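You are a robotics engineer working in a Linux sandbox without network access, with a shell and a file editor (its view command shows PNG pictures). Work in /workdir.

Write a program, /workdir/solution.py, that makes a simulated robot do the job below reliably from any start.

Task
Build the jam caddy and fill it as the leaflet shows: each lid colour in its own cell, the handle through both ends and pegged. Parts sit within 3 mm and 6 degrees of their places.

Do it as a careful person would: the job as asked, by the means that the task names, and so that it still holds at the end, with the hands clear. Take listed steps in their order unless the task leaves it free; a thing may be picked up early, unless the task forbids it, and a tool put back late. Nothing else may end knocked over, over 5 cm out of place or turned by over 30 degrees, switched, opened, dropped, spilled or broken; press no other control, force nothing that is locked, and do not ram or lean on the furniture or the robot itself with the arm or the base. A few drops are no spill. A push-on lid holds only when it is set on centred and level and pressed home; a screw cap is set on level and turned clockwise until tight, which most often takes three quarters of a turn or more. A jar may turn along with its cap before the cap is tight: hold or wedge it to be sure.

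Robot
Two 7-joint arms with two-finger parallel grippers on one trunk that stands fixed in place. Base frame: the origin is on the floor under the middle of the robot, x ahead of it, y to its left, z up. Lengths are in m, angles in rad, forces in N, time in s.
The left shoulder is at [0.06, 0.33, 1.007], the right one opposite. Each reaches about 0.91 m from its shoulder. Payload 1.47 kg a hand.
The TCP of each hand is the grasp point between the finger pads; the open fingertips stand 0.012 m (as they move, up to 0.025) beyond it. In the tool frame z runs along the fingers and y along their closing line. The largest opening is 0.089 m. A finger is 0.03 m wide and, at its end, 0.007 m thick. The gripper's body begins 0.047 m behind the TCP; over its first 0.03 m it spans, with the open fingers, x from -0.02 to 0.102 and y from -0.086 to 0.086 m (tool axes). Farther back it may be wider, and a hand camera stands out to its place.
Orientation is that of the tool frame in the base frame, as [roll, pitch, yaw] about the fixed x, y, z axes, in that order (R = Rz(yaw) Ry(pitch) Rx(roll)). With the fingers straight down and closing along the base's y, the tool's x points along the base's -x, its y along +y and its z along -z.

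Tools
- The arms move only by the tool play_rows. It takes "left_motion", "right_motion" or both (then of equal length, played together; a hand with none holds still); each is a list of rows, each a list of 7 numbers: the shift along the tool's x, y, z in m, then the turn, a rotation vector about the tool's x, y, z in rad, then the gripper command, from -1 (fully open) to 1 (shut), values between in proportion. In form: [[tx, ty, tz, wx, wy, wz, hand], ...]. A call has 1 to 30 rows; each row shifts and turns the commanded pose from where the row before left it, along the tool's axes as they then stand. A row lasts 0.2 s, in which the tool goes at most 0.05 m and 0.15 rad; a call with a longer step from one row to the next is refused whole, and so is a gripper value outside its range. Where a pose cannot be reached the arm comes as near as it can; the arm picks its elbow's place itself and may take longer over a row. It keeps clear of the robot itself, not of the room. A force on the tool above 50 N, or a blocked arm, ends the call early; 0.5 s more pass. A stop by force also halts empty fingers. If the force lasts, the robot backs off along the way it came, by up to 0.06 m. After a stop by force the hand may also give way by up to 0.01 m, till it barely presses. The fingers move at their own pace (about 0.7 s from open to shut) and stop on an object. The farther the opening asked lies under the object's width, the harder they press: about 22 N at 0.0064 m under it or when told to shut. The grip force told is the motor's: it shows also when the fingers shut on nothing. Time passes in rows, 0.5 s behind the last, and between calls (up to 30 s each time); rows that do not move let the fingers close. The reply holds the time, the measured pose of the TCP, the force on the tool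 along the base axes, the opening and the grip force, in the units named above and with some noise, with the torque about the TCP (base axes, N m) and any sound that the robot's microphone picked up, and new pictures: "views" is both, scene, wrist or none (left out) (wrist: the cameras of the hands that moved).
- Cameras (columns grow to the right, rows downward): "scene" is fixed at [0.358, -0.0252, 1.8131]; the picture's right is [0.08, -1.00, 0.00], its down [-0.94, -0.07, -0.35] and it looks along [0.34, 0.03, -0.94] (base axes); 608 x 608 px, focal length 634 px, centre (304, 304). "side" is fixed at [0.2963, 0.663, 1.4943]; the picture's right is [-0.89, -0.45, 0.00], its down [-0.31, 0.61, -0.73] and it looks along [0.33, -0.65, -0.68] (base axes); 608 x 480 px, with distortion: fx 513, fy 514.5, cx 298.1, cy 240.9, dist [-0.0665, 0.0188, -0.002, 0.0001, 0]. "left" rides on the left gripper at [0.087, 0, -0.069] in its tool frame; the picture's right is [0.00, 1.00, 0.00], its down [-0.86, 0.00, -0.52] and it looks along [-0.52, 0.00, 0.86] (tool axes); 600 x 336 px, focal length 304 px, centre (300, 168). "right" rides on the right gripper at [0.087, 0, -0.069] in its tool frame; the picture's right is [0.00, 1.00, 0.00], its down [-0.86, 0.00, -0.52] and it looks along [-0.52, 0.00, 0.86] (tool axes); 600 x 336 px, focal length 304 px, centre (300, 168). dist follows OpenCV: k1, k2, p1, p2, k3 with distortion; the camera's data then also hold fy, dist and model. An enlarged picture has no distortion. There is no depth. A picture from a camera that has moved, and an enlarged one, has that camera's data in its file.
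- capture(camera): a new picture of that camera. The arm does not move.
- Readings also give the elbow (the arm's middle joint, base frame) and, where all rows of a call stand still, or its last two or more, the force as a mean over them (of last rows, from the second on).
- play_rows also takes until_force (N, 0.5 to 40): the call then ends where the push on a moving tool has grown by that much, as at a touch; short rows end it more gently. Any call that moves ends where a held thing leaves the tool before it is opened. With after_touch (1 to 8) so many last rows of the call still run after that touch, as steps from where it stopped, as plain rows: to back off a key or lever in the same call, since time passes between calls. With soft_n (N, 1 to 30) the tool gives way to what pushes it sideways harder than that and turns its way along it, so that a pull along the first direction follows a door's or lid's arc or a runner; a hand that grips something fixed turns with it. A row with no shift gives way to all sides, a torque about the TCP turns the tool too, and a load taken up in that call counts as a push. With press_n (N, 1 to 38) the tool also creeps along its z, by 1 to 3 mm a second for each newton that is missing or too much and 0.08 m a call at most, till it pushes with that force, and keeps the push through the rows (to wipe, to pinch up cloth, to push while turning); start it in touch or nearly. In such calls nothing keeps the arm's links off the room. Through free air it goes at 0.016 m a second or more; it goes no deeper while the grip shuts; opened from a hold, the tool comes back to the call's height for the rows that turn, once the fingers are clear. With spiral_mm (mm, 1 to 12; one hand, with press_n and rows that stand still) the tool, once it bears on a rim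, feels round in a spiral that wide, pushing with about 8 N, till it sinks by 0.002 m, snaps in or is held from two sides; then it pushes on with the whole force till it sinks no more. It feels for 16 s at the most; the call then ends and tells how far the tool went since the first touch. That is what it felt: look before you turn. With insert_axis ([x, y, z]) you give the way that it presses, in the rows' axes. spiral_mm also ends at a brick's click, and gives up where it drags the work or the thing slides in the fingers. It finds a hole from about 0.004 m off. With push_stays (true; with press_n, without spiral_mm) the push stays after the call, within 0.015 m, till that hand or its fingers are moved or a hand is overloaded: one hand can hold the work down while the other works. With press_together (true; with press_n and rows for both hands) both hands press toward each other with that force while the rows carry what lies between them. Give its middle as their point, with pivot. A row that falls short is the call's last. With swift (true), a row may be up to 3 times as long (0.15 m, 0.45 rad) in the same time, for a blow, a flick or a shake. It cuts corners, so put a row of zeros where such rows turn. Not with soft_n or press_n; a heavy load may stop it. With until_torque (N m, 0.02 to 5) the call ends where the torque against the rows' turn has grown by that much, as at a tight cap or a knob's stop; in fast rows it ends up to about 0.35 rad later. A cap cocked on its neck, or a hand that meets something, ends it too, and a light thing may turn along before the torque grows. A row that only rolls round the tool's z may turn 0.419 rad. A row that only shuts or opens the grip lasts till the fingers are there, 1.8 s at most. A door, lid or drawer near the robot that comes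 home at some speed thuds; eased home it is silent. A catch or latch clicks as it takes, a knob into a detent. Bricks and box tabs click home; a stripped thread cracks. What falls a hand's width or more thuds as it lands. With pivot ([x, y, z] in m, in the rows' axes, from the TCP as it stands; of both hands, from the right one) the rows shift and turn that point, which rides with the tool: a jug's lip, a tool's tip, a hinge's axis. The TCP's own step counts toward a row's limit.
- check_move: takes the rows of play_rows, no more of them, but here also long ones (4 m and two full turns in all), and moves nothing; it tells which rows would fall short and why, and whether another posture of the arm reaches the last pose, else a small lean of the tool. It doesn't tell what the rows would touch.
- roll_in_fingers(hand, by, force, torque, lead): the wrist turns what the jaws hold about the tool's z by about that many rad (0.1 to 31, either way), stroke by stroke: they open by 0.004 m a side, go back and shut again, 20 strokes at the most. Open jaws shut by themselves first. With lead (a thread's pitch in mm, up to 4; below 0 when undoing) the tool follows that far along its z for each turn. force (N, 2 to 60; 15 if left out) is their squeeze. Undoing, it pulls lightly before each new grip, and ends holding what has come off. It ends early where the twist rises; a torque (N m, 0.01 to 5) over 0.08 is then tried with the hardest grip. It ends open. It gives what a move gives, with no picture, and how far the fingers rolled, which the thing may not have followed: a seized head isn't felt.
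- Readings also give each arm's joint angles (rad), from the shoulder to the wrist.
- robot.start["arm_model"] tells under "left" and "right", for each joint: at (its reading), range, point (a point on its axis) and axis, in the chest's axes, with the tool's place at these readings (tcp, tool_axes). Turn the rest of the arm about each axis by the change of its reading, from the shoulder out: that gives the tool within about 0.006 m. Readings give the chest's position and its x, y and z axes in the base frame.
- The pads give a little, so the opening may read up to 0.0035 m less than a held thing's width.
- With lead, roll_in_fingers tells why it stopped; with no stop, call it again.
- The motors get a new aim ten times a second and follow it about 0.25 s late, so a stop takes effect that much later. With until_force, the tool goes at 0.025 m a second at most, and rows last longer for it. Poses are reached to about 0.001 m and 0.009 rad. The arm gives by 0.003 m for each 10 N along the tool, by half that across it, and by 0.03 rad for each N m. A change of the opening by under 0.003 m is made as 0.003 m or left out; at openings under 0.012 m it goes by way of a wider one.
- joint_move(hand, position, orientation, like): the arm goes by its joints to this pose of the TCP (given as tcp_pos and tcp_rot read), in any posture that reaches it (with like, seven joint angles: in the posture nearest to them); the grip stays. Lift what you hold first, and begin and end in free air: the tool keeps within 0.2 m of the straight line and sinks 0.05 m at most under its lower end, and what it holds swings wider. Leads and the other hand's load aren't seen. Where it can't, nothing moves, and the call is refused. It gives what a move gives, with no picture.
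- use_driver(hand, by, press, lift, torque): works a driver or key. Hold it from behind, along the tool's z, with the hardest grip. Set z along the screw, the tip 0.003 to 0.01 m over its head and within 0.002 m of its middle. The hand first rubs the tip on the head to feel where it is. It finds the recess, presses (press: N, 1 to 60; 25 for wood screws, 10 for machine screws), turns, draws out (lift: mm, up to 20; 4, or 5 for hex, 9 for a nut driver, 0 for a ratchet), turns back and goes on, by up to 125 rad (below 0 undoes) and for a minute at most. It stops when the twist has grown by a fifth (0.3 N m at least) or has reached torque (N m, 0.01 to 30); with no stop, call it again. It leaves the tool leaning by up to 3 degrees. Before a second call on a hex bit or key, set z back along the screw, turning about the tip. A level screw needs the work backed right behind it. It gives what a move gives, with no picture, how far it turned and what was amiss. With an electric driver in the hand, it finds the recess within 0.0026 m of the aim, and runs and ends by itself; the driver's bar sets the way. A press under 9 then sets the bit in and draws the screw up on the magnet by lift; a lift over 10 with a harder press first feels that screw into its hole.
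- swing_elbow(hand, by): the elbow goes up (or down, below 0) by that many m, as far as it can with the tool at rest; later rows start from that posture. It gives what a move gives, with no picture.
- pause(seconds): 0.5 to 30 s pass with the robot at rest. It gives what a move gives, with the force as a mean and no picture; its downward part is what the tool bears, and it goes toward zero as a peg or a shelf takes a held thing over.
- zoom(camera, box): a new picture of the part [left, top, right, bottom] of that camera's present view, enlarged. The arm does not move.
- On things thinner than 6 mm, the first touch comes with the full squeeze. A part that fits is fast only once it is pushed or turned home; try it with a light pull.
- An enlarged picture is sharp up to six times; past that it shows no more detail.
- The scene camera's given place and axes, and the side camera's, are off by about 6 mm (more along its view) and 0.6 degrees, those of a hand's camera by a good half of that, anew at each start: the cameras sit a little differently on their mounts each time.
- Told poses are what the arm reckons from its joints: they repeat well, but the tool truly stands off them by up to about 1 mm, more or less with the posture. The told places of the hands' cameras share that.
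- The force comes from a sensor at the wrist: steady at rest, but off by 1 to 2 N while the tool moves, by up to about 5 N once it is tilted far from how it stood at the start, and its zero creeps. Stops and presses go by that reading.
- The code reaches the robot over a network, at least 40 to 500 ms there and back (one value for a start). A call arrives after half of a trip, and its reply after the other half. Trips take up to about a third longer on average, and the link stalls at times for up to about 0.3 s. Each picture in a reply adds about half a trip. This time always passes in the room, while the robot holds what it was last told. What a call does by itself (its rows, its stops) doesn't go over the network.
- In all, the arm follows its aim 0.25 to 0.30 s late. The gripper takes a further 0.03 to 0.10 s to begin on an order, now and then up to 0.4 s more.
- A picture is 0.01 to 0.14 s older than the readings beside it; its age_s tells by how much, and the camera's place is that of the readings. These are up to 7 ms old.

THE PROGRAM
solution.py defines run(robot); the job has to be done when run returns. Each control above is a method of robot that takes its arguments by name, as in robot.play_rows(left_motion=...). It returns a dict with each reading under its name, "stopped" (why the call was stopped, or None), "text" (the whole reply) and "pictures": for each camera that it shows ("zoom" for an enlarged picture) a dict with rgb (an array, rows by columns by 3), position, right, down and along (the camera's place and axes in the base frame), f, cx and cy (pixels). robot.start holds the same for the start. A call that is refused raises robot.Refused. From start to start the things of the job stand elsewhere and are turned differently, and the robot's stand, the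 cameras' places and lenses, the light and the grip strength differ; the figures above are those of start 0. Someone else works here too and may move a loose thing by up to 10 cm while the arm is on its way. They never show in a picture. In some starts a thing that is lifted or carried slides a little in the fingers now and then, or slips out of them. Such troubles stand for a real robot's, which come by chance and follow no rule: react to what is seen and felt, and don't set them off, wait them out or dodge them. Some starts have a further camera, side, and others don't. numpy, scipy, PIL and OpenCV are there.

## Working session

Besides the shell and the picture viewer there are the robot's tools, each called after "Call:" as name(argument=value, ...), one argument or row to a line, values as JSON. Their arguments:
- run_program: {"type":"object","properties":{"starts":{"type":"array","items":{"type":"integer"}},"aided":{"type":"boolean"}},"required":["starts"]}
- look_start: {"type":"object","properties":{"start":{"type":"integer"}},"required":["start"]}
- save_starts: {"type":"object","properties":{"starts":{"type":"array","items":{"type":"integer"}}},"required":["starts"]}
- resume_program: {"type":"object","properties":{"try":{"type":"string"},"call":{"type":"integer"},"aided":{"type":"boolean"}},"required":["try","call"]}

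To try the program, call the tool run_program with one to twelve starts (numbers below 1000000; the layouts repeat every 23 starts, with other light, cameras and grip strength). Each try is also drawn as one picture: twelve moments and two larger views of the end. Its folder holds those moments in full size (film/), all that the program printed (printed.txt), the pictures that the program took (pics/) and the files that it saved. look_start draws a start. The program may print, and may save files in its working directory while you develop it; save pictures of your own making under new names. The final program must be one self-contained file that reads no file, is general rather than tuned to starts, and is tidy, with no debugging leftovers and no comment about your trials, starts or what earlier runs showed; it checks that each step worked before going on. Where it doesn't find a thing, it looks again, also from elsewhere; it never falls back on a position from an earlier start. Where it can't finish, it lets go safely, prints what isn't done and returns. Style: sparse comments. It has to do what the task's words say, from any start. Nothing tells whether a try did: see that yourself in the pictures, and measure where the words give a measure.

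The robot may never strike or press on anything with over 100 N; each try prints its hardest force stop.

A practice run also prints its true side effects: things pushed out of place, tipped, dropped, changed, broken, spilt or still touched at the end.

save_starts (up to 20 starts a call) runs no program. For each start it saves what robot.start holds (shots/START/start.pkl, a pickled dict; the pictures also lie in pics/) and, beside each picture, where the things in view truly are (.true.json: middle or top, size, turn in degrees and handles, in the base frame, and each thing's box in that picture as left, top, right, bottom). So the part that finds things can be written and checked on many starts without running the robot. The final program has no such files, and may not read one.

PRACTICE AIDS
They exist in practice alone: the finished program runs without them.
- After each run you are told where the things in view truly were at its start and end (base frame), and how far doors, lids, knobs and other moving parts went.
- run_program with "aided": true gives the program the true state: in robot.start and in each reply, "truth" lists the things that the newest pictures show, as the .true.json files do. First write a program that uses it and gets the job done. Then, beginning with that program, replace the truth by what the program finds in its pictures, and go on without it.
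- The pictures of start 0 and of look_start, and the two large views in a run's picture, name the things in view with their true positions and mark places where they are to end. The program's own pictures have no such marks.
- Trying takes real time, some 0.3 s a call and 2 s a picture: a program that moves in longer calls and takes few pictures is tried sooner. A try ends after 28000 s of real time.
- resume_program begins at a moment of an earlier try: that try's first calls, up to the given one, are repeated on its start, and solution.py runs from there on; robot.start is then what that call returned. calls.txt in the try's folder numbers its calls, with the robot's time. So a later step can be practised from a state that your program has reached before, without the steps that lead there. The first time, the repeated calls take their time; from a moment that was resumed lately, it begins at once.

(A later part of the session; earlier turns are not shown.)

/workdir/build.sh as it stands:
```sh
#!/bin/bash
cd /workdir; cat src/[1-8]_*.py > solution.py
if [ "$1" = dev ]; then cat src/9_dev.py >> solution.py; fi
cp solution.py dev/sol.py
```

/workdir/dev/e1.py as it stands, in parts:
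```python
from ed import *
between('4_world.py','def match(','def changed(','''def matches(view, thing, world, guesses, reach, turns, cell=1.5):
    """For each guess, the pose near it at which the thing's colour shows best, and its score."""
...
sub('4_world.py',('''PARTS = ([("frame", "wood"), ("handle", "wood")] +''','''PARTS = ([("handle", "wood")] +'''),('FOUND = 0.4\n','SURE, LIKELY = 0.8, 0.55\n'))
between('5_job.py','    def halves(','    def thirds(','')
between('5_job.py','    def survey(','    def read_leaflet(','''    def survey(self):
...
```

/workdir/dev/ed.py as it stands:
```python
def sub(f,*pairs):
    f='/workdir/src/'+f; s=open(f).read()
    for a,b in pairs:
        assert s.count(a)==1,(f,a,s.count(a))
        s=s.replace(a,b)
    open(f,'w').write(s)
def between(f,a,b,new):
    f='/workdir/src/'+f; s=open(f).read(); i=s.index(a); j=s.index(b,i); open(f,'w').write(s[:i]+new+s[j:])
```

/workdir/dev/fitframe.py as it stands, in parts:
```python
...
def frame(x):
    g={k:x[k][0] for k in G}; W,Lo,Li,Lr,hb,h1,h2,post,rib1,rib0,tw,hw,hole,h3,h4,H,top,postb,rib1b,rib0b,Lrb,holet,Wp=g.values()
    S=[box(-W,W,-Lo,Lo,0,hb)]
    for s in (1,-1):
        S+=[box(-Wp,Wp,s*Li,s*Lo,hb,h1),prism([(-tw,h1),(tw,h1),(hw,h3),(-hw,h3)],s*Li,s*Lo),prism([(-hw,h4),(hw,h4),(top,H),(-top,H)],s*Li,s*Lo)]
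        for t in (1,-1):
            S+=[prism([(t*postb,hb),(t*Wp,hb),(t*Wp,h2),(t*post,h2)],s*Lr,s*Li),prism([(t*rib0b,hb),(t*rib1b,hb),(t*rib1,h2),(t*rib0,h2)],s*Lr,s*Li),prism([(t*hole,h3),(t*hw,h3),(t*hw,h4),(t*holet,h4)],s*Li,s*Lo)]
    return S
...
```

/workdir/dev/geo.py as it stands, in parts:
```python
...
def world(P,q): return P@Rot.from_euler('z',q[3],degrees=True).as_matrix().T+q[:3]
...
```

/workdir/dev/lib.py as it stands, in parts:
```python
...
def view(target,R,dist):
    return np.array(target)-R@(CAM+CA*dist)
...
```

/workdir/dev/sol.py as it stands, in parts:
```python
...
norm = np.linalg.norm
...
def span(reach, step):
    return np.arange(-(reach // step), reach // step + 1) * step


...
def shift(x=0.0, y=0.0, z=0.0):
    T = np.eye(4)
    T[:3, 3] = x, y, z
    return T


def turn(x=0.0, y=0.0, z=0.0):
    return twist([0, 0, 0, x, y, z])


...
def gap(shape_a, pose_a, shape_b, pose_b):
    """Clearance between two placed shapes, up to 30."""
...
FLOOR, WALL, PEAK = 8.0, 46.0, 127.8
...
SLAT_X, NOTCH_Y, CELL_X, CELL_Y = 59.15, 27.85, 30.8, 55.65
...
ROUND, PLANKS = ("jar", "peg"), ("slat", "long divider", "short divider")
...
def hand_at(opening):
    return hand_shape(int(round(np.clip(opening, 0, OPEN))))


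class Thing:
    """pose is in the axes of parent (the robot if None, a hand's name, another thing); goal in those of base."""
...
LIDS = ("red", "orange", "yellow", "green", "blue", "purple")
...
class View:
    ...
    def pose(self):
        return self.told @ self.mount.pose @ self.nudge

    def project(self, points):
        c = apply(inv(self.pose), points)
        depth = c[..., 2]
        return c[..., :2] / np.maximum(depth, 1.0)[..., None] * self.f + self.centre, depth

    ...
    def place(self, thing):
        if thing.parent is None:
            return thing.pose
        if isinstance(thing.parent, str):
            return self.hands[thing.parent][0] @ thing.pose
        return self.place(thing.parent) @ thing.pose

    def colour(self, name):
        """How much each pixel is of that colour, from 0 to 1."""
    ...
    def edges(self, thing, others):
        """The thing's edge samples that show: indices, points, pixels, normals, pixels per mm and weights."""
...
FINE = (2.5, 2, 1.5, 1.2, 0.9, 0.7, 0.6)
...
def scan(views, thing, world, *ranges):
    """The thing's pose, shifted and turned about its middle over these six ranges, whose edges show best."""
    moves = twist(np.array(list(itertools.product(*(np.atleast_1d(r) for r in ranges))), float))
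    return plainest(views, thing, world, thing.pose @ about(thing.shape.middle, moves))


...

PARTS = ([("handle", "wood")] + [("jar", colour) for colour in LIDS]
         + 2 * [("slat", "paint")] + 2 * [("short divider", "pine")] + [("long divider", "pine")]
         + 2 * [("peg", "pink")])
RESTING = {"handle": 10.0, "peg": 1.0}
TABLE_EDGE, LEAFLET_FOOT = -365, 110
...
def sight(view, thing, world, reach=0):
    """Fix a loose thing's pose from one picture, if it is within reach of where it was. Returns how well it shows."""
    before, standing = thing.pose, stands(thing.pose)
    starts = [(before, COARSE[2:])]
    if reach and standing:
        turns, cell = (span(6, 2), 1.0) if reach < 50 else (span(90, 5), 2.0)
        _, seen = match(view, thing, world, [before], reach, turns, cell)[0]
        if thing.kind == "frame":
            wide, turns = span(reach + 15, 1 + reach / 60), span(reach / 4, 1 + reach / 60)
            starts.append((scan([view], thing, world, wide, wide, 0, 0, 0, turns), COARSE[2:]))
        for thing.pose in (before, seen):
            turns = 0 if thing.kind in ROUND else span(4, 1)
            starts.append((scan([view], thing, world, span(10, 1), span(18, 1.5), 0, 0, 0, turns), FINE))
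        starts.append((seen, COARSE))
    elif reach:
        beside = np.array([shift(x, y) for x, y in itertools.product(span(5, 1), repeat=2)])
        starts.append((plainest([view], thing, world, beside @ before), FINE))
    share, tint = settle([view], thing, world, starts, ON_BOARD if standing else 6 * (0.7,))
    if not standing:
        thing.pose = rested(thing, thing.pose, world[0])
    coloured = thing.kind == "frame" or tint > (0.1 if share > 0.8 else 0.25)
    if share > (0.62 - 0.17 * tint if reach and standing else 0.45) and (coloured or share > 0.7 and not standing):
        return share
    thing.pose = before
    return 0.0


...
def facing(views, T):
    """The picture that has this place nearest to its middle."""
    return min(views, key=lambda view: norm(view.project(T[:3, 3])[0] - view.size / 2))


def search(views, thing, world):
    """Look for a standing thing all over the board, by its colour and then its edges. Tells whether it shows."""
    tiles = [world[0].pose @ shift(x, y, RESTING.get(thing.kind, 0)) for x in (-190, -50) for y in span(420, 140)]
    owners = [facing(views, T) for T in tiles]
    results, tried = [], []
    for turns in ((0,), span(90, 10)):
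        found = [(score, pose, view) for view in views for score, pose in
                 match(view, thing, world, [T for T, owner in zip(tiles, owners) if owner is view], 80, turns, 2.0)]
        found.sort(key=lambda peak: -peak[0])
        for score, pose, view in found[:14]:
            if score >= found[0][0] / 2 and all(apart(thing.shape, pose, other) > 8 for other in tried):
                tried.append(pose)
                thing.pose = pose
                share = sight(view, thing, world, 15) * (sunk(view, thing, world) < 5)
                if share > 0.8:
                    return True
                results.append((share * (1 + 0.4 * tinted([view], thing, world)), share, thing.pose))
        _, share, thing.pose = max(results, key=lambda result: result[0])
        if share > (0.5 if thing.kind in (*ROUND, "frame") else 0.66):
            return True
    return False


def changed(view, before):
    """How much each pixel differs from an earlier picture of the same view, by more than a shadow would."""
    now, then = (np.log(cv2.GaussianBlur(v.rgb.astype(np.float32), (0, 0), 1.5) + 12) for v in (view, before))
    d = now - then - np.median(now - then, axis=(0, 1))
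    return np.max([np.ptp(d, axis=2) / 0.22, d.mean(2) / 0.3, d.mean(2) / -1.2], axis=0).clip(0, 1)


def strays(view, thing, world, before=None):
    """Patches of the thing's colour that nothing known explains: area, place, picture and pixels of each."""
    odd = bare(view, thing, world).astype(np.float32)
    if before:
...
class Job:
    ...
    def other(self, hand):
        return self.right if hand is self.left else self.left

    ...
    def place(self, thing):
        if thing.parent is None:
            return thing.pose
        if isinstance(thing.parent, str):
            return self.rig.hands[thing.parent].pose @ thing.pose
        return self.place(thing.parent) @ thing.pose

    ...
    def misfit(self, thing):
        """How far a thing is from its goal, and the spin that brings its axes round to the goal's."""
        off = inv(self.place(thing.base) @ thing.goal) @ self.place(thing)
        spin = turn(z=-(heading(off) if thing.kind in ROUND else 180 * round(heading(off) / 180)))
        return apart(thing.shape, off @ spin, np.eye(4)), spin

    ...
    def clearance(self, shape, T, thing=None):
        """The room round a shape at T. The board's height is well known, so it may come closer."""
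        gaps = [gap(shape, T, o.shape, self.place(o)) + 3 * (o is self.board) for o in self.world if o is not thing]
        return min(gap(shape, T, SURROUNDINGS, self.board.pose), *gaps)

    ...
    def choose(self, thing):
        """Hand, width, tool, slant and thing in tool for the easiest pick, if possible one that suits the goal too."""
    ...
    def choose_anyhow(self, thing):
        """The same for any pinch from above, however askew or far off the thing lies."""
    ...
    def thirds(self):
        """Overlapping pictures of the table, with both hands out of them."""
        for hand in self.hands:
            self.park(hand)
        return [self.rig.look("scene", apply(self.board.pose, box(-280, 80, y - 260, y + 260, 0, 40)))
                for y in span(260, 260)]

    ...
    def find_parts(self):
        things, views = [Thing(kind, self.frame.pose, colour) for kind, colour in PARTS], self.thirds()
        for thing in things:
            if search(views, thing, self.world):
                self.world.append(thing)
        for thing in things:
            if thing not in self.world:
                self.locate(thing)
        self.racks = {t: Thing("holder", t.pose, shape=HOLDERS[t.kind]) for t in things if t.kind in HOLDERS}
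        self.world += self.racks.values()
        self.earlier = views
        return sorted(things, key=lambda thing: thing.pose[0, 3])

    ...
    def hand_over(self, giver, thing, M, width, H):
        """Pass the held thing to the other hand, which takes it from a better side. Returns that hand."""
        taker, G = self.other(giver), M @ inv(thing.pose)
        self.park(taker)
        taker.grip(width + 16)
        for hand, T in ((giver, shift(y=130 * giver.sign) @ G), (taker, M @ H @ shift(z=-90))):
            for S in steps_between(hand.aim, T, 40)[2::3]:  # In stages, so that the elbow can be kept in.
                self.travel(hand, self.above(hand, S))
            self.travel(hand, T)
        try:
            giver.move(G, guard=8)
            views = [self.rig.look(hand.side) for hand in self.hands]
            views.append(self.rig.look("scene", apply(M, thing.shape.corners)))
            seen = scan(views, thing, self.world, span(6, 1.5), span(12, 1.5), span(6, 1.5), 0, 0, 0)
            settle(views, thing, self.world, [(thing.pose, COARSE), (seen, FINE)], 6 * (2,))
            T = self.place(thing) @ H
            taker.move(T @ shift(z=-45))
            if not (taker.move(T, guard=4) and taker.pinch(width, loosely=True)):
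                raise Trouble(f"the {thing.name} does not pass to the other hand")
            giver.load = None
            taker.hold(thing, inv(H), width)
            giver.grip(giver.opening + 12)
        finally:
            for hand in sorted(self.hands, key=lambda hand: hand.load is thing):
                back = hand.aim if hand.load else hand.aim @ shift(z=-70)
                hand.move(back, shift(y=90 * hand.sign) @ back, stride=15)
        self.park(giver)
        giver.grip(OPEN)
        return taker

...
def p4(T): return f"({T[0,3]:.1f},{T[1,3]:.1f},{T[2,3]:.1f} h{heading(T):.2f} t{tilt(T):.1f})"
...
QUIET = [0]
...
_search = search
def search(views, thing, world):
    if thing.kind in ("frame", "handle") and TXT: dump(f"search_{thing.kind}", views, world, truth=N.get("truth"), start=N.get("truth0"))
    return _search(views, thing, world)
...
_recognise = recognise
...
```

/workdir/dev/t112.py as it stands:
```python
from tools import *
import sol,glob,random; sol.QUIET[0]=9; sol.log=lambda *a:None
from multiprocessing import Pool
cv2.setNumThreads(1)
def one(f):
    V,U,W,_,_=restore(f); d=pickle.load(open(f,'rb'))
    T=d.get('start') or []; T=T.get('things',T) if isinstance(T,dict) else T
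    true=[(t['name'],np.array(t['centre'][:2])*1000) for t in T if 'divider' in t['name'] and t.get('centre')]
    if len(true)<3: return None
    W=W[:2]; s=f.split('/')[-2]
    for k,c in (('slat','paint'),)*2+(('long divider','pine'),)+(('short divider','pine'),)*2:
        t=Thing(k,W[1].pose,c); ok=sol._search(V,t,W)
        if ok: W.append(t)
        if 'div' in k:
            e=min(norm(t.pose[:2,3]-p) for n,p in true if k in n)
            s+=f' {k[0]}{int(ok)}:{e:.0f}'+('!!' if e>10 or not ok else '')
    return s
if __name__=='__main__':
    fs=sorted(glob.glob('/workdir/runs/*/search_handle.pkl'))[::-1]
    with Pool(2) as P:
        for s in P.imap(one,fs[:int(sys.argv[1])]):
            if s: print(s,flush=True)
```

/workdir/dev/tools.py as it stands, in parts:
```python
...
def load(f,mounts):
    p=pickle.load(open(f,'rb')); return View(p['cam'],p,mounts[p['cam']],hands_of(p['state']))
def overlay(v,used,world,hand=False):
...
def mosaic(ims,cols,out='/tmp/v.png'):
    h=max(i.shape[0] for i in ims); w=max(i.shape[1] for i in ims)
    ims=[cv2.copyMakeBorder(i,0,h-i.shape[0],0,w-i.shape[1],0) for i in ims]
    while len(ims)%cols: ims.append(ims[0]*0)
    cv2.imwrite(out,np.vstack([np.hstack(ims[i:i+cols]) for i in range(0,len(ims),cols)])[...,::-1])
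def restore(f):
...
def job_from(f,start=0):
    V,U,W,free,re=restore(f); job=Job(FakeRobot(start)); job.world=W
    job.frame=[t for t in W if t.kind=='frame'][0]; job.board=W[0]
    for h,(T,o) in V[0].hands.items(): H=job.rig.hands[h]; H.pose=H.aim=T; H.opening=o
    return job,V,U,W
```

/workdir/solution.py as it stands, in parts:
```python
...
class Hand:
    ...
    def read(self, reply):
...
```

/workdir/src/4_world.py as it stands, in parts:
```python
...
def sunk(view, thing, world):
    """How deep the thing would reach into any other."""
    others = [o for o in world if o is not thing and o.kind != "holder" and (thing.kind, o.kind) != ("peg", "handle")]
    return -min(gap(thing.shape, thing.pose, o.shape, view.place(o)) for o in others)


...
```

```bash
cd /workdir && python3 - <<'E'
import sys; sys.path.insert(0,'dev')
from ed import *
sub('4_world.py',('''    """How deep the thing would reach into any other."""
    others = [o for o in world if o is not thing and o.kind != "holder" and (thing.kind, o.kind) != ("peg", "handle")]
    return -min(gap(thing.shape, thing.pose, o.shape, view.place(o)) for o in others)''',
'''    """How deep the thing would reach into any other. A short divider can swing aside in its notch."""
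    others = [o for o in world if o is not thing and o.kind != "holder" and (thing.kind, o.kind) != ("peg", "handle")]
    return -min(gap(thing.shape, thing.pose, o.shape, view.place(o)) + 4 * (o.kind == "short divider" and bool(o.parent))
                for o in others)'''))
E
ls runs/053_start314/pics | grep -E "^(39|40|41).*png" | tr '\n' ' '; grep -n -E "^(389|39[0-2]) " runs/053_start314/calls.txt; awk '/hand_over right orange/{c++} c==1' runs/053_start314/log.txt | head -3 | cut -c1-150; ls runs/053_start314/*.pkl | grep -E "pick|carve" | tr '\n' ' '; grep -n -B2 -A8 "PICK" src/9_dev.py | cut -c1-200 | head -30; cat /tmp/t112.out
```

```text
390_right.png 392_right.png 394_right.png 401_right.png 404_right.png 407_right.png 389:389 615.6 s play_rows
390:390 615.7 s capture
391:391 615.8 s capture
392:392 616.0 s zoom
hand_over right orange jar [call 370, 1092s]
  #371 play_ l (408.4,150.0,912.0 h103.00 t179.0) w88.8 F[ 1.  -0.5  0.7] sp294 j7 -0.9 ey328   
  #372 play_ l (400.3,150.0,907.3 h89.82 t179.6) w88.8 F[ 1.  -0.8  0.5] sp307 j7 -1.1 ey333   
runs/053_start314/carve050.pkl runs/053_start314/carve122.pkl runs/053_start314/carve166.pkl runs/053_start314/carve173.pkl runs/053_start314/carve276.pkl runs/053_start314/carve286.pkl runs/053_start314/pick001.pkl runs/053_start314/pick002.pkl runs/053_start314/pick003.pkl runs/053_start314/pick004.pkl runs/053_start314/pick005.pkl 100-        mid = apply(thing.pose, thing.shape.middle); c = [t for t in Tr if key in t["name"]]
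101-        t = min(c, key=lambda t: norm(np.array(t["centre"]) * 1000 - mid)) if c else {}
102:        log(f"PICK{N['pick']} {thing.name} {'ok' if r else 'MISS'} {'anyhow' if loosely else 'plain'} w{width:.0f}/{hand.opening:.0f} est {mid.round()} h{heading(thing.pose):.0f} t{tilt(thing.pose
103-        return r
104-    return _approach(self, hand, thing, width, T, play, slant, loosely)
105-Job.approach = approach
106-def tinit(self, *a): log("TROUBLE", *a); Exception.__init__(self, *a)
107-Trouble.__init__ = tinit
108-_insist = Job.insist
109-def insist(self, step, *a):
110-    try: return _insist(self, step, *a)
053_start321 l1:0 s1:0 s1:1
053_start320 l1:3 s1:3 s1:3
053_start319 l1:1 s1:1 s1:2
053_start318 l1:1 s1:1 s1:1
053_start317 l1:4 s1:4 s1:4
053_start316 l1:0 s1:1 s1:1
053_start315 l1:1 s1:1 s1:1
053_start314 l1:1 s1:1 s1:1
053_start313 l1:1 s1:0 s1:450!!
053_start312 l1:2 s1:1 s1:2
053_start311 l1:1 s1:1 s1:2
053_start2007 l1:1 s1:1 s1:2
050_start246 l1:1 s1:1 s1:2
050_start245 l1:1 s1:2 s1:1
050_start244 l1:1 s1:0 s1:2
050_start242 l1:3 s1:3 s1:4
050_start241 l1:2 s1:2 s1:3
050_start240 l1:3 s1:2 s1:2
050_start239 l1:1 s1:1 s1:1
050_start232 l1:1 s1:1 s1:2
050_start231 l1:2 s1:2 s1:2
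```

```bash
cd /workdir/dev && cat > t114.py <<'E'
from tools import *
import sol; sol.QUIET[0]=9; sol.LOG=sys.stdout
V,U,W,_,_=restore('/workdir/runs/053_start313/search_handle.pkl'); W=W[:2]
for i,v in enumerate(V): v.id=i
for k,c in PARTS[:9]+[('long divider','pine'),('short divider','pine'),('short divider','pine')]:
    t=Thing(k,W[1].pose,c); sol.log=(print if 'div' in k else lambda *a:None)
    if sol._search(V,t,W): W.append(t)
v=facing(V,shift(740,300,731)); uv=v.project(np.array([700,260,740.]))[0].astype(int)
x0,y0=np.clip(uv-150,0,308)
a=overlay(v,W[-3:],W)[y0:y0+300,x0:x0+300]; b=np.dstack([(v.colour('pine')*255).astype(np.uint8)]*3)[y0:y0+300,x0:x0+300]
mosaic([cv2.resize(i,None,fx=2,fy=2,interpolation=cv2.INTER_CUBIC) for i in (v.rgb[y0:y0+300,x0:x0+300],b)],2)
E
python3 t114.py | cut -c1-140
```

```text
 sight2 long divider r15 True 0.95 0.55 (684.2,233.1,731.0 h3.38 t0.0) moved 1.3
 sight2 short divider r15 True 0.87 0.85 (747.8,161.1,731.0 h3.50 t0.0) moved 1.3
 sight2 short divider r15 True 0.71 0.62 (739.9,295.3,731.0 h3.35 t0.0) moved 8.9
 sight2 short divider r15 True 0.60 0.63 (742.0,254.3,731.0 h2.81 t0.0) moved 0.7
```

View /tmp/v.png

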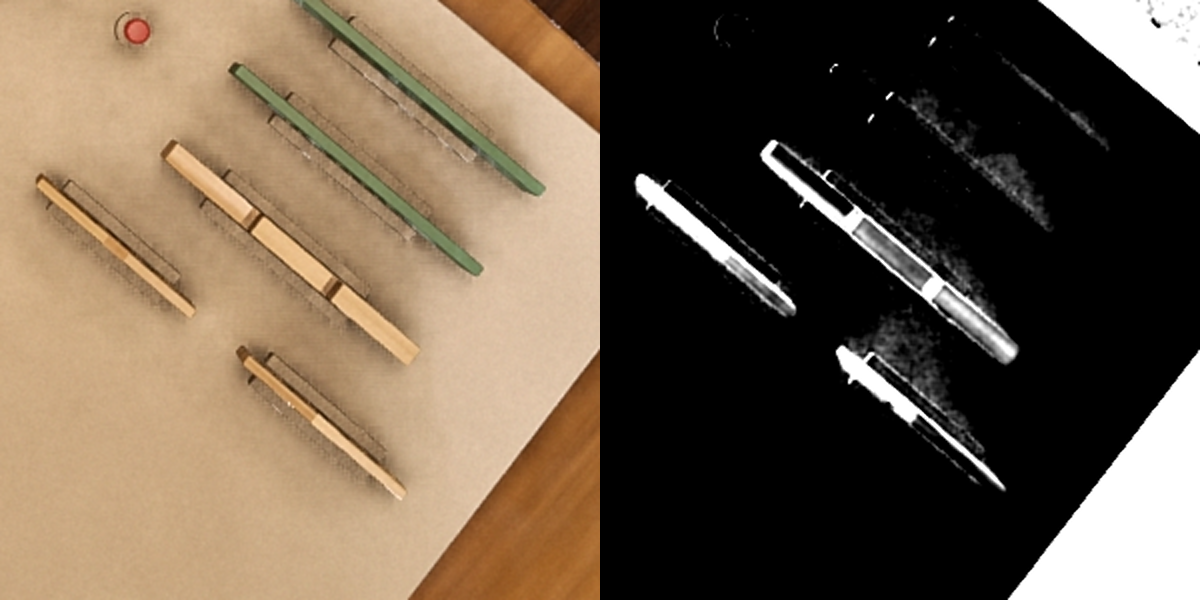

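```bash
cd /workdir; wc -l < /tmp/t112.out; grep '!!' /tmp/t112.out; pkill -f t112.py; grep -n "^PARTS" -A2 keep/src_*/4_world.py | grep -i "divider" | cut -c1-170 | sort -u | head
```

```text
43
053_start313 l1:1 s1:0 s1:450!!
keep/src_016/4_world.py-4-         + 2 * [("slat", "paint")] + [("long divider", "pine")] + 2 * [("short divider", "pine")]
keep/src_018/4_world.py-4-         + 2 * [("slat", "paint")] + [("long divider", "pine")] + 2 * [("short divider", "pine")]
keep/src_020/4_world.py-4-         + 2 * [("slat", "paint")] + 2 * [("short divider", "pine")] + [("long divider", "pine")]
keep/src_022/4_world.py-4-         + 2 * [("slat", "paint")] + 2 * [("short divider", "pine")] + [("long divider", "pine")]
keep/src_023/4_world.py-4-         + 2 * [("slat", "paint")] + 2 * [("short divider", "pine")] + [("long divider", "pine")]
keep/src_024/4_world.py-4-         + 2 * [("slat", "paint")] + 2 * [("short divider", "pine")] + [("long divider", "pine")]
keep/src_025/4_world.py-4-         + 2 * [("slat", "paint")] + 2 * [("short divider", "pine")] + [("long divider", "pine")]
keep/src_027/4_world.py-4-         + 2 * [("slat", "paint")] + 2 * [("short divider", "pine")] + [("long divider", "pine")]
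keep/src_041/4_world.py-4-         + 2 * [("slat", "paint")] + 2 * [("short divider", "pine")] + [("long divider", "pine")]
keep/src_044/4_world.py-4-         + 2 * [("slat", "paint")] + 2 * [("short divider", "pine")] + [("long divider", "pine")]
```

```bash
cd /workdir && python3 - <<'E'
import sys; sys.path.insert(0,'dev')
from ed import *
sub('4_world.py',('''PARTS = ([("handle", "wood")] + [("jar", colour) for colour in LIDS]
         + 2 * [("slat", "paint")] + 2 * [("short divider", "pine")] + [("long divider", "pine")]
         + 2 * [("peg", "pink")])
''','''# The parts, group by group, in the orders in which they are searched for: a short divider can pass for half a long one.
DIVIDERS = [("long divider", "pine")] + 2 * [("short divider", "pine")]
GROUPS = ([[("handle", "wood")] + [("jar", colour) for colour in LIDS] + 2 * [("slat", "paint")]],
          [DIVIDERS, DIVIDERS[::-1]], [2 * [("peg", "pink")]])
'''),
('by its colour and then its edges. Tells whether it shows."""','by its colour and then its edges. Returns how well it shows."""'),
('''                if share > 0.8:
                    return True
''','''                if share > 0.8:
                    return share
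'''),
('''        if share > (0.5 if thing.kind in (*ROUND, "frame") else 0.66):
            return True
    return False
''','''        if share > (0.5 if thing.kind in (*ROUND, "frame") else 0.66):
            return share
    return 0.0


def muster(views, order, world):
    """Search for several things in turn. Returns how much of them shows, the things, and those that were found."""
    things, found, total = [Thing(kind, world[0].pose, colour) for kind, colour in order], [], 0.0
    for thing in things:
        share = search(views, thing, world + found)
        if share:
            found.append(thing)
            total += share * thing.shape.radius
    return total, things, found
'''),
('''        for thing.pose in (before, seen):
            turns = 0 if thing.kind in ROUND else span(4, 1)
            starts.append((scan([view], thing, world, span(10, 1), span(18, 1.5), 0, 0, 0, turns), FINE))
''','''        for thing.pose in (before, seen):
            turns = 0 if thing.kind in ROUND else span(4, 1)
            starts.append((scan([view], thing, world, span(10, 1), span(18, 1.5), 0, 0, 0, turns), FINE))
        if thing.colour == "pine":  # Its colour may show over only a part of its length.
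            starts.append((scan([view], thing, world, span(6, 1), span(48, 1.5), 0, 0, 0, span(2, 1)), FINE))
'''))
sub('5_job.py',('''        things, views = [Thing(kind, self.frame.pose, colour) for kind, colour in PARTS], self.thirds()
        for thing in things:
            if search(views, thing, self.world):
                self.world.append(thing)
''','''        things, views = [], self.thirds()
        for orders in GROUPS:
            _, sought, found = max((muster(views, order, self.world) for order in orders), key=lambda result: result[0])
            things += sought
            self.world += found
'''),
('span(6, 1.5), span(12, 1.5), span(6, 1.5), 0, 0, 0)','span(6, 1.5), span(12, 1.5), span(15, 1.5), 0, 0, 0)'))
E
./build.sh dev; cp keep/solution_051.py solution.py; grep -n PARTS src/*.py | cut -c1-80; cat > dev/t115.py <<'E'
from tools import *
import sol,glob,random; sol.QUIET[0]=9; sol.log=lambda *a:None; sol.search=sol._search
from multiprocessing import Pool
cv2.setNumThreads(1)
def one(f):
    V,U,W,_,_=restore(f); d=pickle.load(open(f,'rb'))
    T=d.get('start') or []; T=T.get('things',T) if isinstance(T,dict) else T
    true=[(t['name'],np.array(t['centre'][:2])*1000) for t in T if 'divider' in t['name'] and t.get('centre')]
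    if len(true)<3: return None
    W=W[:2]; s=f.split('/')[-2]
    for t in T:
        if 'jar' in t['name'] and t.get('centre'): W.append(Thing('jar',shift(*np.array(t['centre'][:2])*1000,731),'red'))
        if 'handle' in t['name'] and t.get('centre'): W.append(Thing('handle',shift(*np.array(t['centre'][:2])*1000,741)@turn(z=t['yaw']+90),'wood'))
    W+=muster(V,2*[('slat','paint')],W)[2]
    R=[muster(V,o,W) for o in GROUPS[1]]; best=max(R,key=lambda r:r[0])
    s+=' %.0f/%.0f'%(R[0][0],R[1][0])
    for t in best[1]:
        e=min(norm(t.pose[:2,3]-p) for n,p in true if t.kind in n); ok=t in best[2]
        s+=f' {t.kind[0]}{int(ok)}:{e:.0f}'+('!!' if e>8 or not ok else '')
    return s
if __name__=='__main__':
    fs=sorted(glob.glob('/workdir/runs/*/search_handle.pkl'))[::-1]
    fs.sort(key=lambda f:'start313' not in f)
    with Pool(2) as P:
        for s in P.imap(one,fs):
            if s: print(s,flush=True)
E
cd dev; timeout 420 python3 t115.py > /tmp/t115.out 2>&1; wc -l < /tmp/t115.out; head -3 /tmp/t115.out; grep '!!' /tmp/t115.out; awk '{split($2,a,"/"); if ((a[1]-a[2])^2>100) print}' /tmp/t115.out
```

```text
src/9_dev.py:175:    log("PARTS board", p4(self.board.pose), "frame", p4(self.fr
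147
053_start313 181/102 l1:1 s1:0 s1:562!!
053_start321 179/179 l1:0 s1:0 s1:1
053_start320 196/189 l1:3 s1:3 s1:3
053_start313 181/102 l1:1 s1:0 s1:562!!
053_start313 181/102 l1:1 s1:0 s1:562!!
```

```bash
cd /workdir/dev && cat > t114.py <<'E'
from tools import *
import sol; sol.QUIET[0]=9; sol.search=sol._search
V,U,W,_,_=restore('/workdir/runs/053_start313/search_handle.pkl'); W=W[:2]
for i,v in enumerate(V): v.id=i
for g,orders in enumerate(GROUPS):
    sol.log=(print if g==1 else lambda *a:None)
    r=max((muster(V,o,W) for o in orders),key=lambda r:r[0]); W+=r[2]
    print([(t.name[:5],t in r[2],t.pose[:2,3].round().tolist()) for t in r[1]])
E
python3 t114.py | cut -c1-330; cd ..; awk 'length>120{print FILENAME": "FNR}' src/[1-8]_*.py
```

```text
[('handl', True, [777.0, -353.0]), ('red j', True, [697.0, -363.0]), ('orang', True, [618.0, -453.0]), ('yello', True, [607.0, -283.0]), ('green', True, [612.0, -368.0]), ('blue ', True, [702.0, -448.0]), ('purpl', True, [692.0, -278.0]), ('slat', True, [572.0, 226.0]), ('slat', True, [627.0, 230.0])]
 sight2 long divider r15 True 0.95 0.55 (684.2,233.1,731.0 h3.38 t0.0) moved 1.3
 sight2 short divider r15 True 0.87 0.85 (747.8,161.1,731.0 h3.50 t0.0) moved 1.3
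 sight2 short divider r15 True 0.71 0.62 (739.9,295.3,731.0 h3.35 t0.0) moved 8.9
 sight2 short divider r15 True 0.67 0.60 (740.9,278.9,731.0 h3.19 t0.0) moved 24.6
 sight2 short divider r15 True 0.87 0.85 (747.8,161.1,731.0 h3.50 t0.0) moved 1.3
 sight2 short divider r15 True 0.91 0.70 (689.0,203.1,731.0 h3.41 t0.0) moved 1.3
 sight2 long divider r15 True 0.91 0.53 (684.2,233.1,731.0 h3.40 t0.0) moved 0.8
 sight2 long divider r15 True 0.79 0.51 (683.3,233.0,731.0 h2.27 t0.0) moved 43.3
 sight2 long divider r15 False 0.48 0.33 (739.5,338.1,731.0 h3.50 t0.0) moved 0.0
 sight2 long divider r15 False 0.53 0.43 (746.0,216.4,731.0 h3.50 t0.0) moved 0.0
 sight2 long divider r15 False 0.48 0.41 (742.0,276.4,731.0 h3.50 t0.0) moved 0.0
 sight2 long divider r15 False 0.53 0.41 (744.0,248.4,731.0 h3.50 t0.0) moved 0.0
 sight2 long divider r15 False 0.52 0.55 (679.5,308.1,731.0 h3.50 t0.0) moved 0.0
 sight2 long divider r15 False 0.33 0.40 (677.5,342.1,731.0 h3.50 t0.0) moved 0.0
[('long ', True, [684.0, 233.0]), ('short', True, [748.0, 161.0]), ('short', True, [740.0, 295.0])]
[('peg', True, [585.0, 87.0]), ('peg', True, [655.0, 91.0])]
src/4_world.py: 102
```

```bash
cd /workdir && python3 - <<'E'
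import sys; sys.path.insert(0,'dev')
from ed import *
sub('4_world.py',('''        if thing.colour == "pine":  # Its colour may show over only a part of its length.
            starts.append((scan([view], thing, world, span(6, 1), span(48, 1.5), 0, 0, 0, span(2, 1)), FINE))
''',''),
('''    return -min(gap(thing.shape, thing.pose, o.shape, view.place(o)) + 4 * (o.kind == "short divider" and bool(o.parent))
                for o in others)''','''    return max(-gap(thing.shape, thing.pose, o.shape, view.place(o)) - 4 * bool(o.kind == "short divider" and o.parent)
               for o in others)'''))
E
./build.sh dev; cp keep/solution_051.py solution.py; awk 'length>120{print FILENAME": "FNR}' src/[1-8]_*.py; cd dev; cat > t113.py <<'E'
from tools import *
import sol; sol.QUIET[0]=9; sol.log=lambda *a:None
for f,n in (('053_start319/carve143',319),('053_start312/carve248',312),('053_start312/carve267',312)):
    f=f'/workdir/runs/{f}.pkl'; job,V,U,W=job_from(f,n); d=pickle.load(open(f,'rb')); t=U[0]
    ok=sol._recognise(V,t,[w for w in W if w is not t],d['pixels'])
    t.base=job.frame; t.home=t.pose[:3,3]; t.goal=shift(CELL_X,-CELL_Y,FLOOR)
    print(ok,sol.p4(t.pose),'misfit',job.misfit(t)[0]); t0=time.time()
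    try:
        c=job.choose(t); a=c is None; hand,w,T,sl,held=c or job.choose_anyhow(t)
        print('  anyhow' if a else '  plain',hand.side,round(w),sol.p4(T),sl,'room',job.clearance(hand_at(w+(12 if a else 16)),T,t),round(time.time()-t0))
    except Trouble as e: print(e)
E
python3 t113.py; python3 t114.py | tail -2 | cut -c1-200
```

```text
True (641.7,-62.5,740.6 h-4.17 t0.4) misfit 5.21151631449292
  plain right 45 (642.1,-62.6,811.4 h-124.17 t179.6) False room 2.779547176514331 3
True (652.8,-55.2,771.4 h-6.12 t47.3) misfit 51.66295043104948
  anyhow right 45 (652.3,-52.6,801.9 h-84.27 t180.0) False room 3.0289276646475685 23
True (652.8,-55.4,771.5 h1.72 t47.2) misfit 51.45560964240542
  anyhow right 45 (652.8,-52.6,802.1 h-84.20 t180.0) False room 3.5427715275773437 20
[('long ', True, [684.0, 233.0]), ('short', True, [748.0, 161.0]), ('short', True, [740.0, 295.0])]
[('peg', True, [585.0, 87.0]), ('peg', True, [655.0, 91.0])]
```

```bash
cd /workdir && ./build.sh && cp -r src keep/src_054 && cp solution.py keep/solution_054.py && python3 -c "
import ast,builtins,re
s=open('solution.py').read(); t=ast.parse(s)
names=[n.name for n in ast.walk(t) if isinstance(n,(ast.FunctionDef,ast.ClassDef))]+[x.id for n in t.body if isinstance(n,ast.Assign) for g in n.targets for x in ast.walk(g) if isinstance(x,ast.Name)]
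print('unused',[n for n in names if len(re.findall(r'\b'+n+r'\b',s))<2])
import solution
"; diff keep/solution_051.py solution.py
```

```text
unused []
845,847c845,848
< PARTS = ([("handle", "wood")] + [("jar", colour) for colour in LIDS]
<          + 2 * [("slat", "paint")] + 2 * [("short divider", "pine")] + [("long divider", "pine")]
<          + 2 * [("peg", "pink")])
---
> # The parts, group by group, in the orders in which they are searched for: a short divider can pass for half a long one.
> DIVIDERS = [("long divider", "pine")] + 2 * [("short divider", "pine")]
> GROUPS = ([[("handle", "wood")] + [("jar", colour) for colour in LIDS] + 2 * [("slat", "paint")]],
>           [DIVIDERS, DIVIDERS[::-1]], [2 * [("peg", "pink")]])
849c850
< TABLE_EDGE, LEAFLET_FOOT = -320, 110
---
> TABLE_EDGE, LEAFLET_FOOT = -365, 110
939c940
<     """How deep the thing would reach into any other."""
---
>     """How deep the thing would reach into any other. A short divider can swing aside in its notch."""
941c942,943
<     return -min(gap(thing.shape, thing.pose, o.shape, view.place(o)) for o in others)
---
>     return max(-gap(thing.shape, thing.pose, o.shape, view.place(o)) - 4 * bool(o.kind == "short divider" and o.parent)
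>                for o in others)
950c952
<     """Look for a standing thing all over the board, by its colour and then its edges. Tells whether it shows."""
---
>     """Look for a standing thing all over the board, by its colour and then its edges. Returns how well it shows."""
964c966
<                     return True
---
>                     return share
968,969c970,982
<             return True
<     return False
---
>             return share
>     return 0.0
> 
> 
> def muster(views, order, world):
>     """Search for several things in turn. Returns how much of them shows, the things, and those that were found."""
>     things, found, total = [Thing(kind, world[0].pose, colour) for kind, colour in order], [], 0.0
>     for thing in things:
>         share = search(views, thing, world + found)
>         if share:
>             found.append(thing)
>             total += share * thing.shape.radius
>     return total, things, found
1425,1428c1438,1442
<         things, views = [Thing(kind, self.frame.pose, colour) for kind, colour in PARTS], self.thirds()
<         for thing in things:
<             if search(views, thing, self.world):
<                 self.world.append(thing)
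---
>         things, views = [], self.thirds()
>         for orders in GROUPS:
>             _, sought, found = max((muster(views, order, self.world) for order in orders), key=lambda result: result[0])
>             things += sought
>             self.world += found
1658c1672
<             seen = scan(views, thing, self.world, span(6, 1.5), span(12, 1.5), span(6, 1.5), 0, 0, 0)
---
>             seen = scan(views, thing, self.world, span(6, 1.5), span(12, 1.5), span(15, 1.5), 0, 0, 0)
```

Call:
run_program(
  starts=[2013,2014,2015,2016],
  aided=false,
)

```text
start 2013: the program ran to its end; ended at 875 s after 627 calls; force stops 0; side effects: none; picture: runs/054_start2013/film.png
truly, at the start (base frame, m): caddy frame middle [0.734, -0.024, 0.795], turned -91.0 degrees; side slat middle [0.591, 0.279, 0.748], turned -91.0 degrees; side slat middle [0.646, 0.278, 0.748], turned -91.0 degrees; long divider middle [0.704, 0.277, 0.748], turned -91.0 degrees; short divider middle [0.764, 0.345, 0.748], turned -91.0 degrees; short divider middle [0.761, 0.2, 0.748], turned -91.0 degrees; strawberry jam jar middle [0.668, -0.318, 0.76], turned -116.0 degrees; apricot jam jar middle [0.581, -0.401, 0.76], turned -99.0 degrees; plum jam jar middle [0.67, -0.233, 0.76], turned -82.0 degrees; gooseberry jam jar middle [0.583, -0.316, 0.76], turned -115.0 degrees; blueberry jam jar middle [0.666, -0.403, 0.76], turned -98.0 degrees; lemon jam jar middle [0.585, -0.231, 0.76], turned -81.0 degrees; handle bar middle [0.748, -0.314, 0.749], turned -91.0 degrees; peg middle [0.593, 0.139, 0.752], turned -91.0 degrees; peg middle [0.663, 0.138, 0.752], turned -91.0 degrees
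truly, at the end (base frame, m): caddy frame middle [0.615, -0.018, 0.795], turned -90.0 degrees; side slat middle [0.674, -0.019, 0.756], turned -90.0 degrees; side slat middle [0.555, -0.018, 0.756], turned -90.0 degrees; long divider middle [0.615, -0.019, 0.756], turned -90.0 degrees; short divider middle [0.614, 0.009, 0.756], turned -180.0 degrees; short divider middle [0.615, -0.046, 0.756], turned 0.0 degrees; strawberry jam jar middle [0.585, 0.038, 0.768], turned -115.0 degrees; apricot jam jar middle [0.586, -0.018, 0.768], turned -70.0 degrees; plum jam jar middle [0.585, -0.073, 0.768], turned -80.0 degrees; gooseberry jam jar middle [0.646, 0.037, 0.768], turned -98.0 degrees; blueberry jam jar middle [0.647, -0.018, 0.768], turned -98.0 degrees; lemon jam jar middle [0.645, -0.075, 0.768], turned -80.0 degrees; handle bar middle [0.615, -0.018, 0.838], turned 90.0 degrees; peg middle [0.614, 0.084, 0.844], turned -105.0 degrees; peg middle [0.614, -0.12, 0.844], turned -119.0 degrees; cream work board middle [0.794, -0.025, 0.738], turned -91.0 degrees
The caddy is built and filled.

start 2014: the program ran to its end; ended at 862 s after 605 calls; force stops 0; side effects: none; picture: runs/054_start2014/film.png
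truly, at the start (base frame, m): caddy frame middle [0.741, -0.035, 0.795], turned -89.0 degrees; side slat middle [0.585, 0.262, 0.748], turned -89.0 degrees; side slat middle [0.64, 0.263, 0.748], turned -89.0 degrees; long divider middle [0.698, 0.264, 0.748], turned -89.0 degrees; short divider middle [0.756, 0.335, 0.748], turned -89.0 degrees; short divider middle [0.759, 0.19, 0.748], turned -89.0 degrees; strawberry jam jar middle [0.687, -0.331, 0.76], turned -114.0 degrees; apricot jam jar middle [0.604, -0.418, 0.76], turned -97.0 degrees; plum jam jar middle [0.686, -0.246, 0.76], turned -80.0 degrees; gooseberry jam jar middle [0.602, -0.333, 0.76], turned -113.0 degrees; blueberry jam jar middle [0.689, -0.416, 0.76], turned -96.0 degrees; lemon jam jar middle [0.601, -0.248, 0.76], turned -79.0 degrees; handle bar middle [0.767, -0.325, 0.749], turned -89.0 degrees; peg middle [0.593, 0.122, 0.752], turned -89.0 degrees; peg middle [0.663, 0.123, 0.752], turned -89.0 degrees
truly, at the end (base frame, m): caddy frame middle [0.624, -0.051, 0.795], turned -89.0 degrees; side slat middle [0.684, -0.051, 0.756], turned -89.0 degrees; side slat middle [0.565, -0.052, 0.756], turned -89.0 degrees; long divider middle [0.624, -0.052, 0.756], turned -89.0 degrees; short divider middle [0.624, -0.08, 0.756], turned 0.0 degrees; short divider middle [0.623, -0.024, 0.756], turned 0.0 degrees; strawberry jam jar middle [0.592, 0.005, 0.768], turned -114.0 degrees; apricot jam jar middle [0.593, -0.051, 0.768], turned -68.0 degrees; plum jam jar middle [0.594, -0.108, 0.768], turned -84.0 degrees; gooseberry jam jar middle [0.654, 0.005, 0.768], turned -98.0 degrees; blueberry jam jar middle [0.655, -0.051, 0.768], turned 56.0 degrees; lemon jam jar middle [0.656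, -0.106, 0.768], turned -78.0 degrees; handle bar middle [0.624, -0.052, 0.838], turned 91.0 degrees; peg middle [0.623, 0.051, 0.844], turned -104.0 degrees; peg middle [0.626, -0.154, 0.844], turned -104.0 degrees; cream work board middle [0.801, -0.034, 0.738], turned -89.0 degrees
The caddy is built and filled.

start 2015: the program ran to its end; ended at 863 s after 602 calls; force stops 0; side effects: none; picture: runs/054_start2015/film.png
truly, at the start (base frame, m): caddy frame middle [0.738, -0.065, 0.795], turned -87.0 degrees; side slat middle [0.572, 0.227, 0.748], turned -87.0 degrees; side slat middle [0.627, 0.23, 0.748], turned -87.0 degrees; long divider middle [0.685, 0.233, 0.748], turned -87.0 degrees; short divider middle [0.74, 0.306, 0.748], turned -87.0 degrees; short divider middle [0.748, 0.161, 0.748], turned -87.0 degrees; strawberry jam jar middle [0.695, -0.362, 0.76], turned -112.0 degrees; apricot jam jar middle [0.615, -0.452, 0.76], turned -95.0 degrees; plum jam jar middle [0.69, -0.278, 0.76], turned -78.0 degrees; gooseberry jam jar middle [0.61, -0.367, 0.76], turned -111.0 degrees; blueberry jam jar middle [0.699, -0.447, 0.76], turned -94.0 degrees; lemon jam jar middle [0.605, -0.282, 0.76], turned -77.0 degrees; handle bar middle [0.774, -0.353, 0.749], turned -87.0 degrees; peg middle [0.585, 0.087, 0.752], turned -87.0 degrees; peg middle [0.654, 0.091, 0.752], turned -87.0 degrees
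truly, at the end (base frame, m): caddy frame middle [0.619, -0.069, 0.795], turned -89.0 degrees; side slat middle [0.678, -0.068, 0.756], turned -89.0 degrees; side slat middle [0.559, -0.071, 0.756], turned -89.0 degrees; long divider middle [0.618, -0.069, 0.756], turned -89.0 degrees; short divider middle [0.619, -0.097, 0.756], turned 1.0 degrees; short divider middle [0.617, -0.042, 0.756], turned 1.0 degrees; strawberry jam jar middle [0.588, -0.013, 0.768], turned -114.0 degrees; apricot jam jar middle [0.588, -0.07, 0.768], turned -66.0 degrees; plum jam jar middle [0.59, -0.125, 0.768], turned -80.0 degrees; gooseberry jam jar middle [0.65, -0.013, 0.768], turned -83.0 degrees; blueberry jam jar middle [0.649, -0.068, 0.768], turned -8.0 degrees; lemon jam jar middle [0.65, -0.124, 0.768], turned -110.0 degrees; handle bar middle [0.619, -0.07, 0.838], turned 91.0 degrees; peg middle [0.617, 0.032, 0.844], turned -90.0 degrees; peg middle [0.619, -0.172, 0.844], turned -101.0 degrees; cream work board middle [0.798, -0.061, 0.738], turned -87.0 degrees
The caddy is built and filled.

start 2016: the program ran to its end; ended at 885 s after 632 calls; force stops 0; side effects: none; picture: runs/054_start2016/film.png
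truly, at the start (base frame, m): caddy frame middle [0.734, 0.021, 0.795], turned -91.0 degrees; side slat middle [0.589, 0.323, 0.748], turned -91.0 degrees; side slat middle [0.644, 0.323, 0.748], turned -91.0 degrees; long divider middle [0.702, 0.322, 0.748], turned -91.0 degrees; short divider middle [0.762, 0.391, 0.748], turned -91.0 degrees; short divider middle [0.759, 0.246, 0.748], turned -91.0 degrees; strawberry jam jar middle [0.669, -0.273, 0.76], turned -116.0 degrees; apricot jam jar middle [0.582, -0.357, 0.76], turned -99.0 degrees; plum jam jar middle [0.67, -0.188, 0.76], turned -82.0 degrees; gooseberry jam jar middle [0.584, -0.272, 0.76], turned -115.0 degrees; blueberry jam jar middle [0.667, -0.358, 0.76], turned -98.0 degrees; lemon jam jar middle [0.585, -0.187, 0.76], turned -81.0 degrees; handle bar middle [0.749, -0.269, 0.749], turned -91.0 degrees; peg middle [0.591, 0.183, 0.752], turned -91.0 degrees; peg middle [0.661, 0.182, 0.752], turned -91.0 degrees
truly, at the end (base frame, m): caddy frame middle [0.614, 0.024, 0.795], turned -90.0 degrees; side slat middle [0.673, 0.024, 0.756], turned -90.0 degrees; side slat middle [0.555, 0.024, 0.756], turned -90.0 degrees; long divider middle [0.614, 0.024, 0.756], turned -90.0 degrees; short divider middle [0.614, 0.051, 0.756], turned -180.0 degrees; short divider middle [0.614, -0.005, 0.756], turned 0.0 degrees; strawberry jam jar middle [0.584, 0.08, 0.768], turned -114.0 degrees; apricot jam jar middle [0.584, 0.023, 0.768], turned -68.0 degrees; plum jam jar middle [0.584, -0.032, 0.768], turned -82.0 degrees; gooseberry jam jar middle [0.645, 0.079, 0.768], turned -100.0 degrees; blueberry jam jar middle [0.644, 0.024, 0.768], turned 52.0 degrees; lemon jam jar middle [0.645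, -0.032, 0.768], turned -79.0 degrees; handle bar middle [0.614, 0.024, 0.838], turned -90.0 degrees; peg middle [0.614, 0.126, 0.844], turned -102.0 degrees; peg middle [0.614, -0.077, 0.844], turned 179.0 degrees; cream work board middle [0.794, 0.02, 0.738], turned -91.0 degrees
The caddy is built and filled.
```

```bash
cd /workdir && cmp solution.py keep/solution_054.py && echo same
```

```text
same
```

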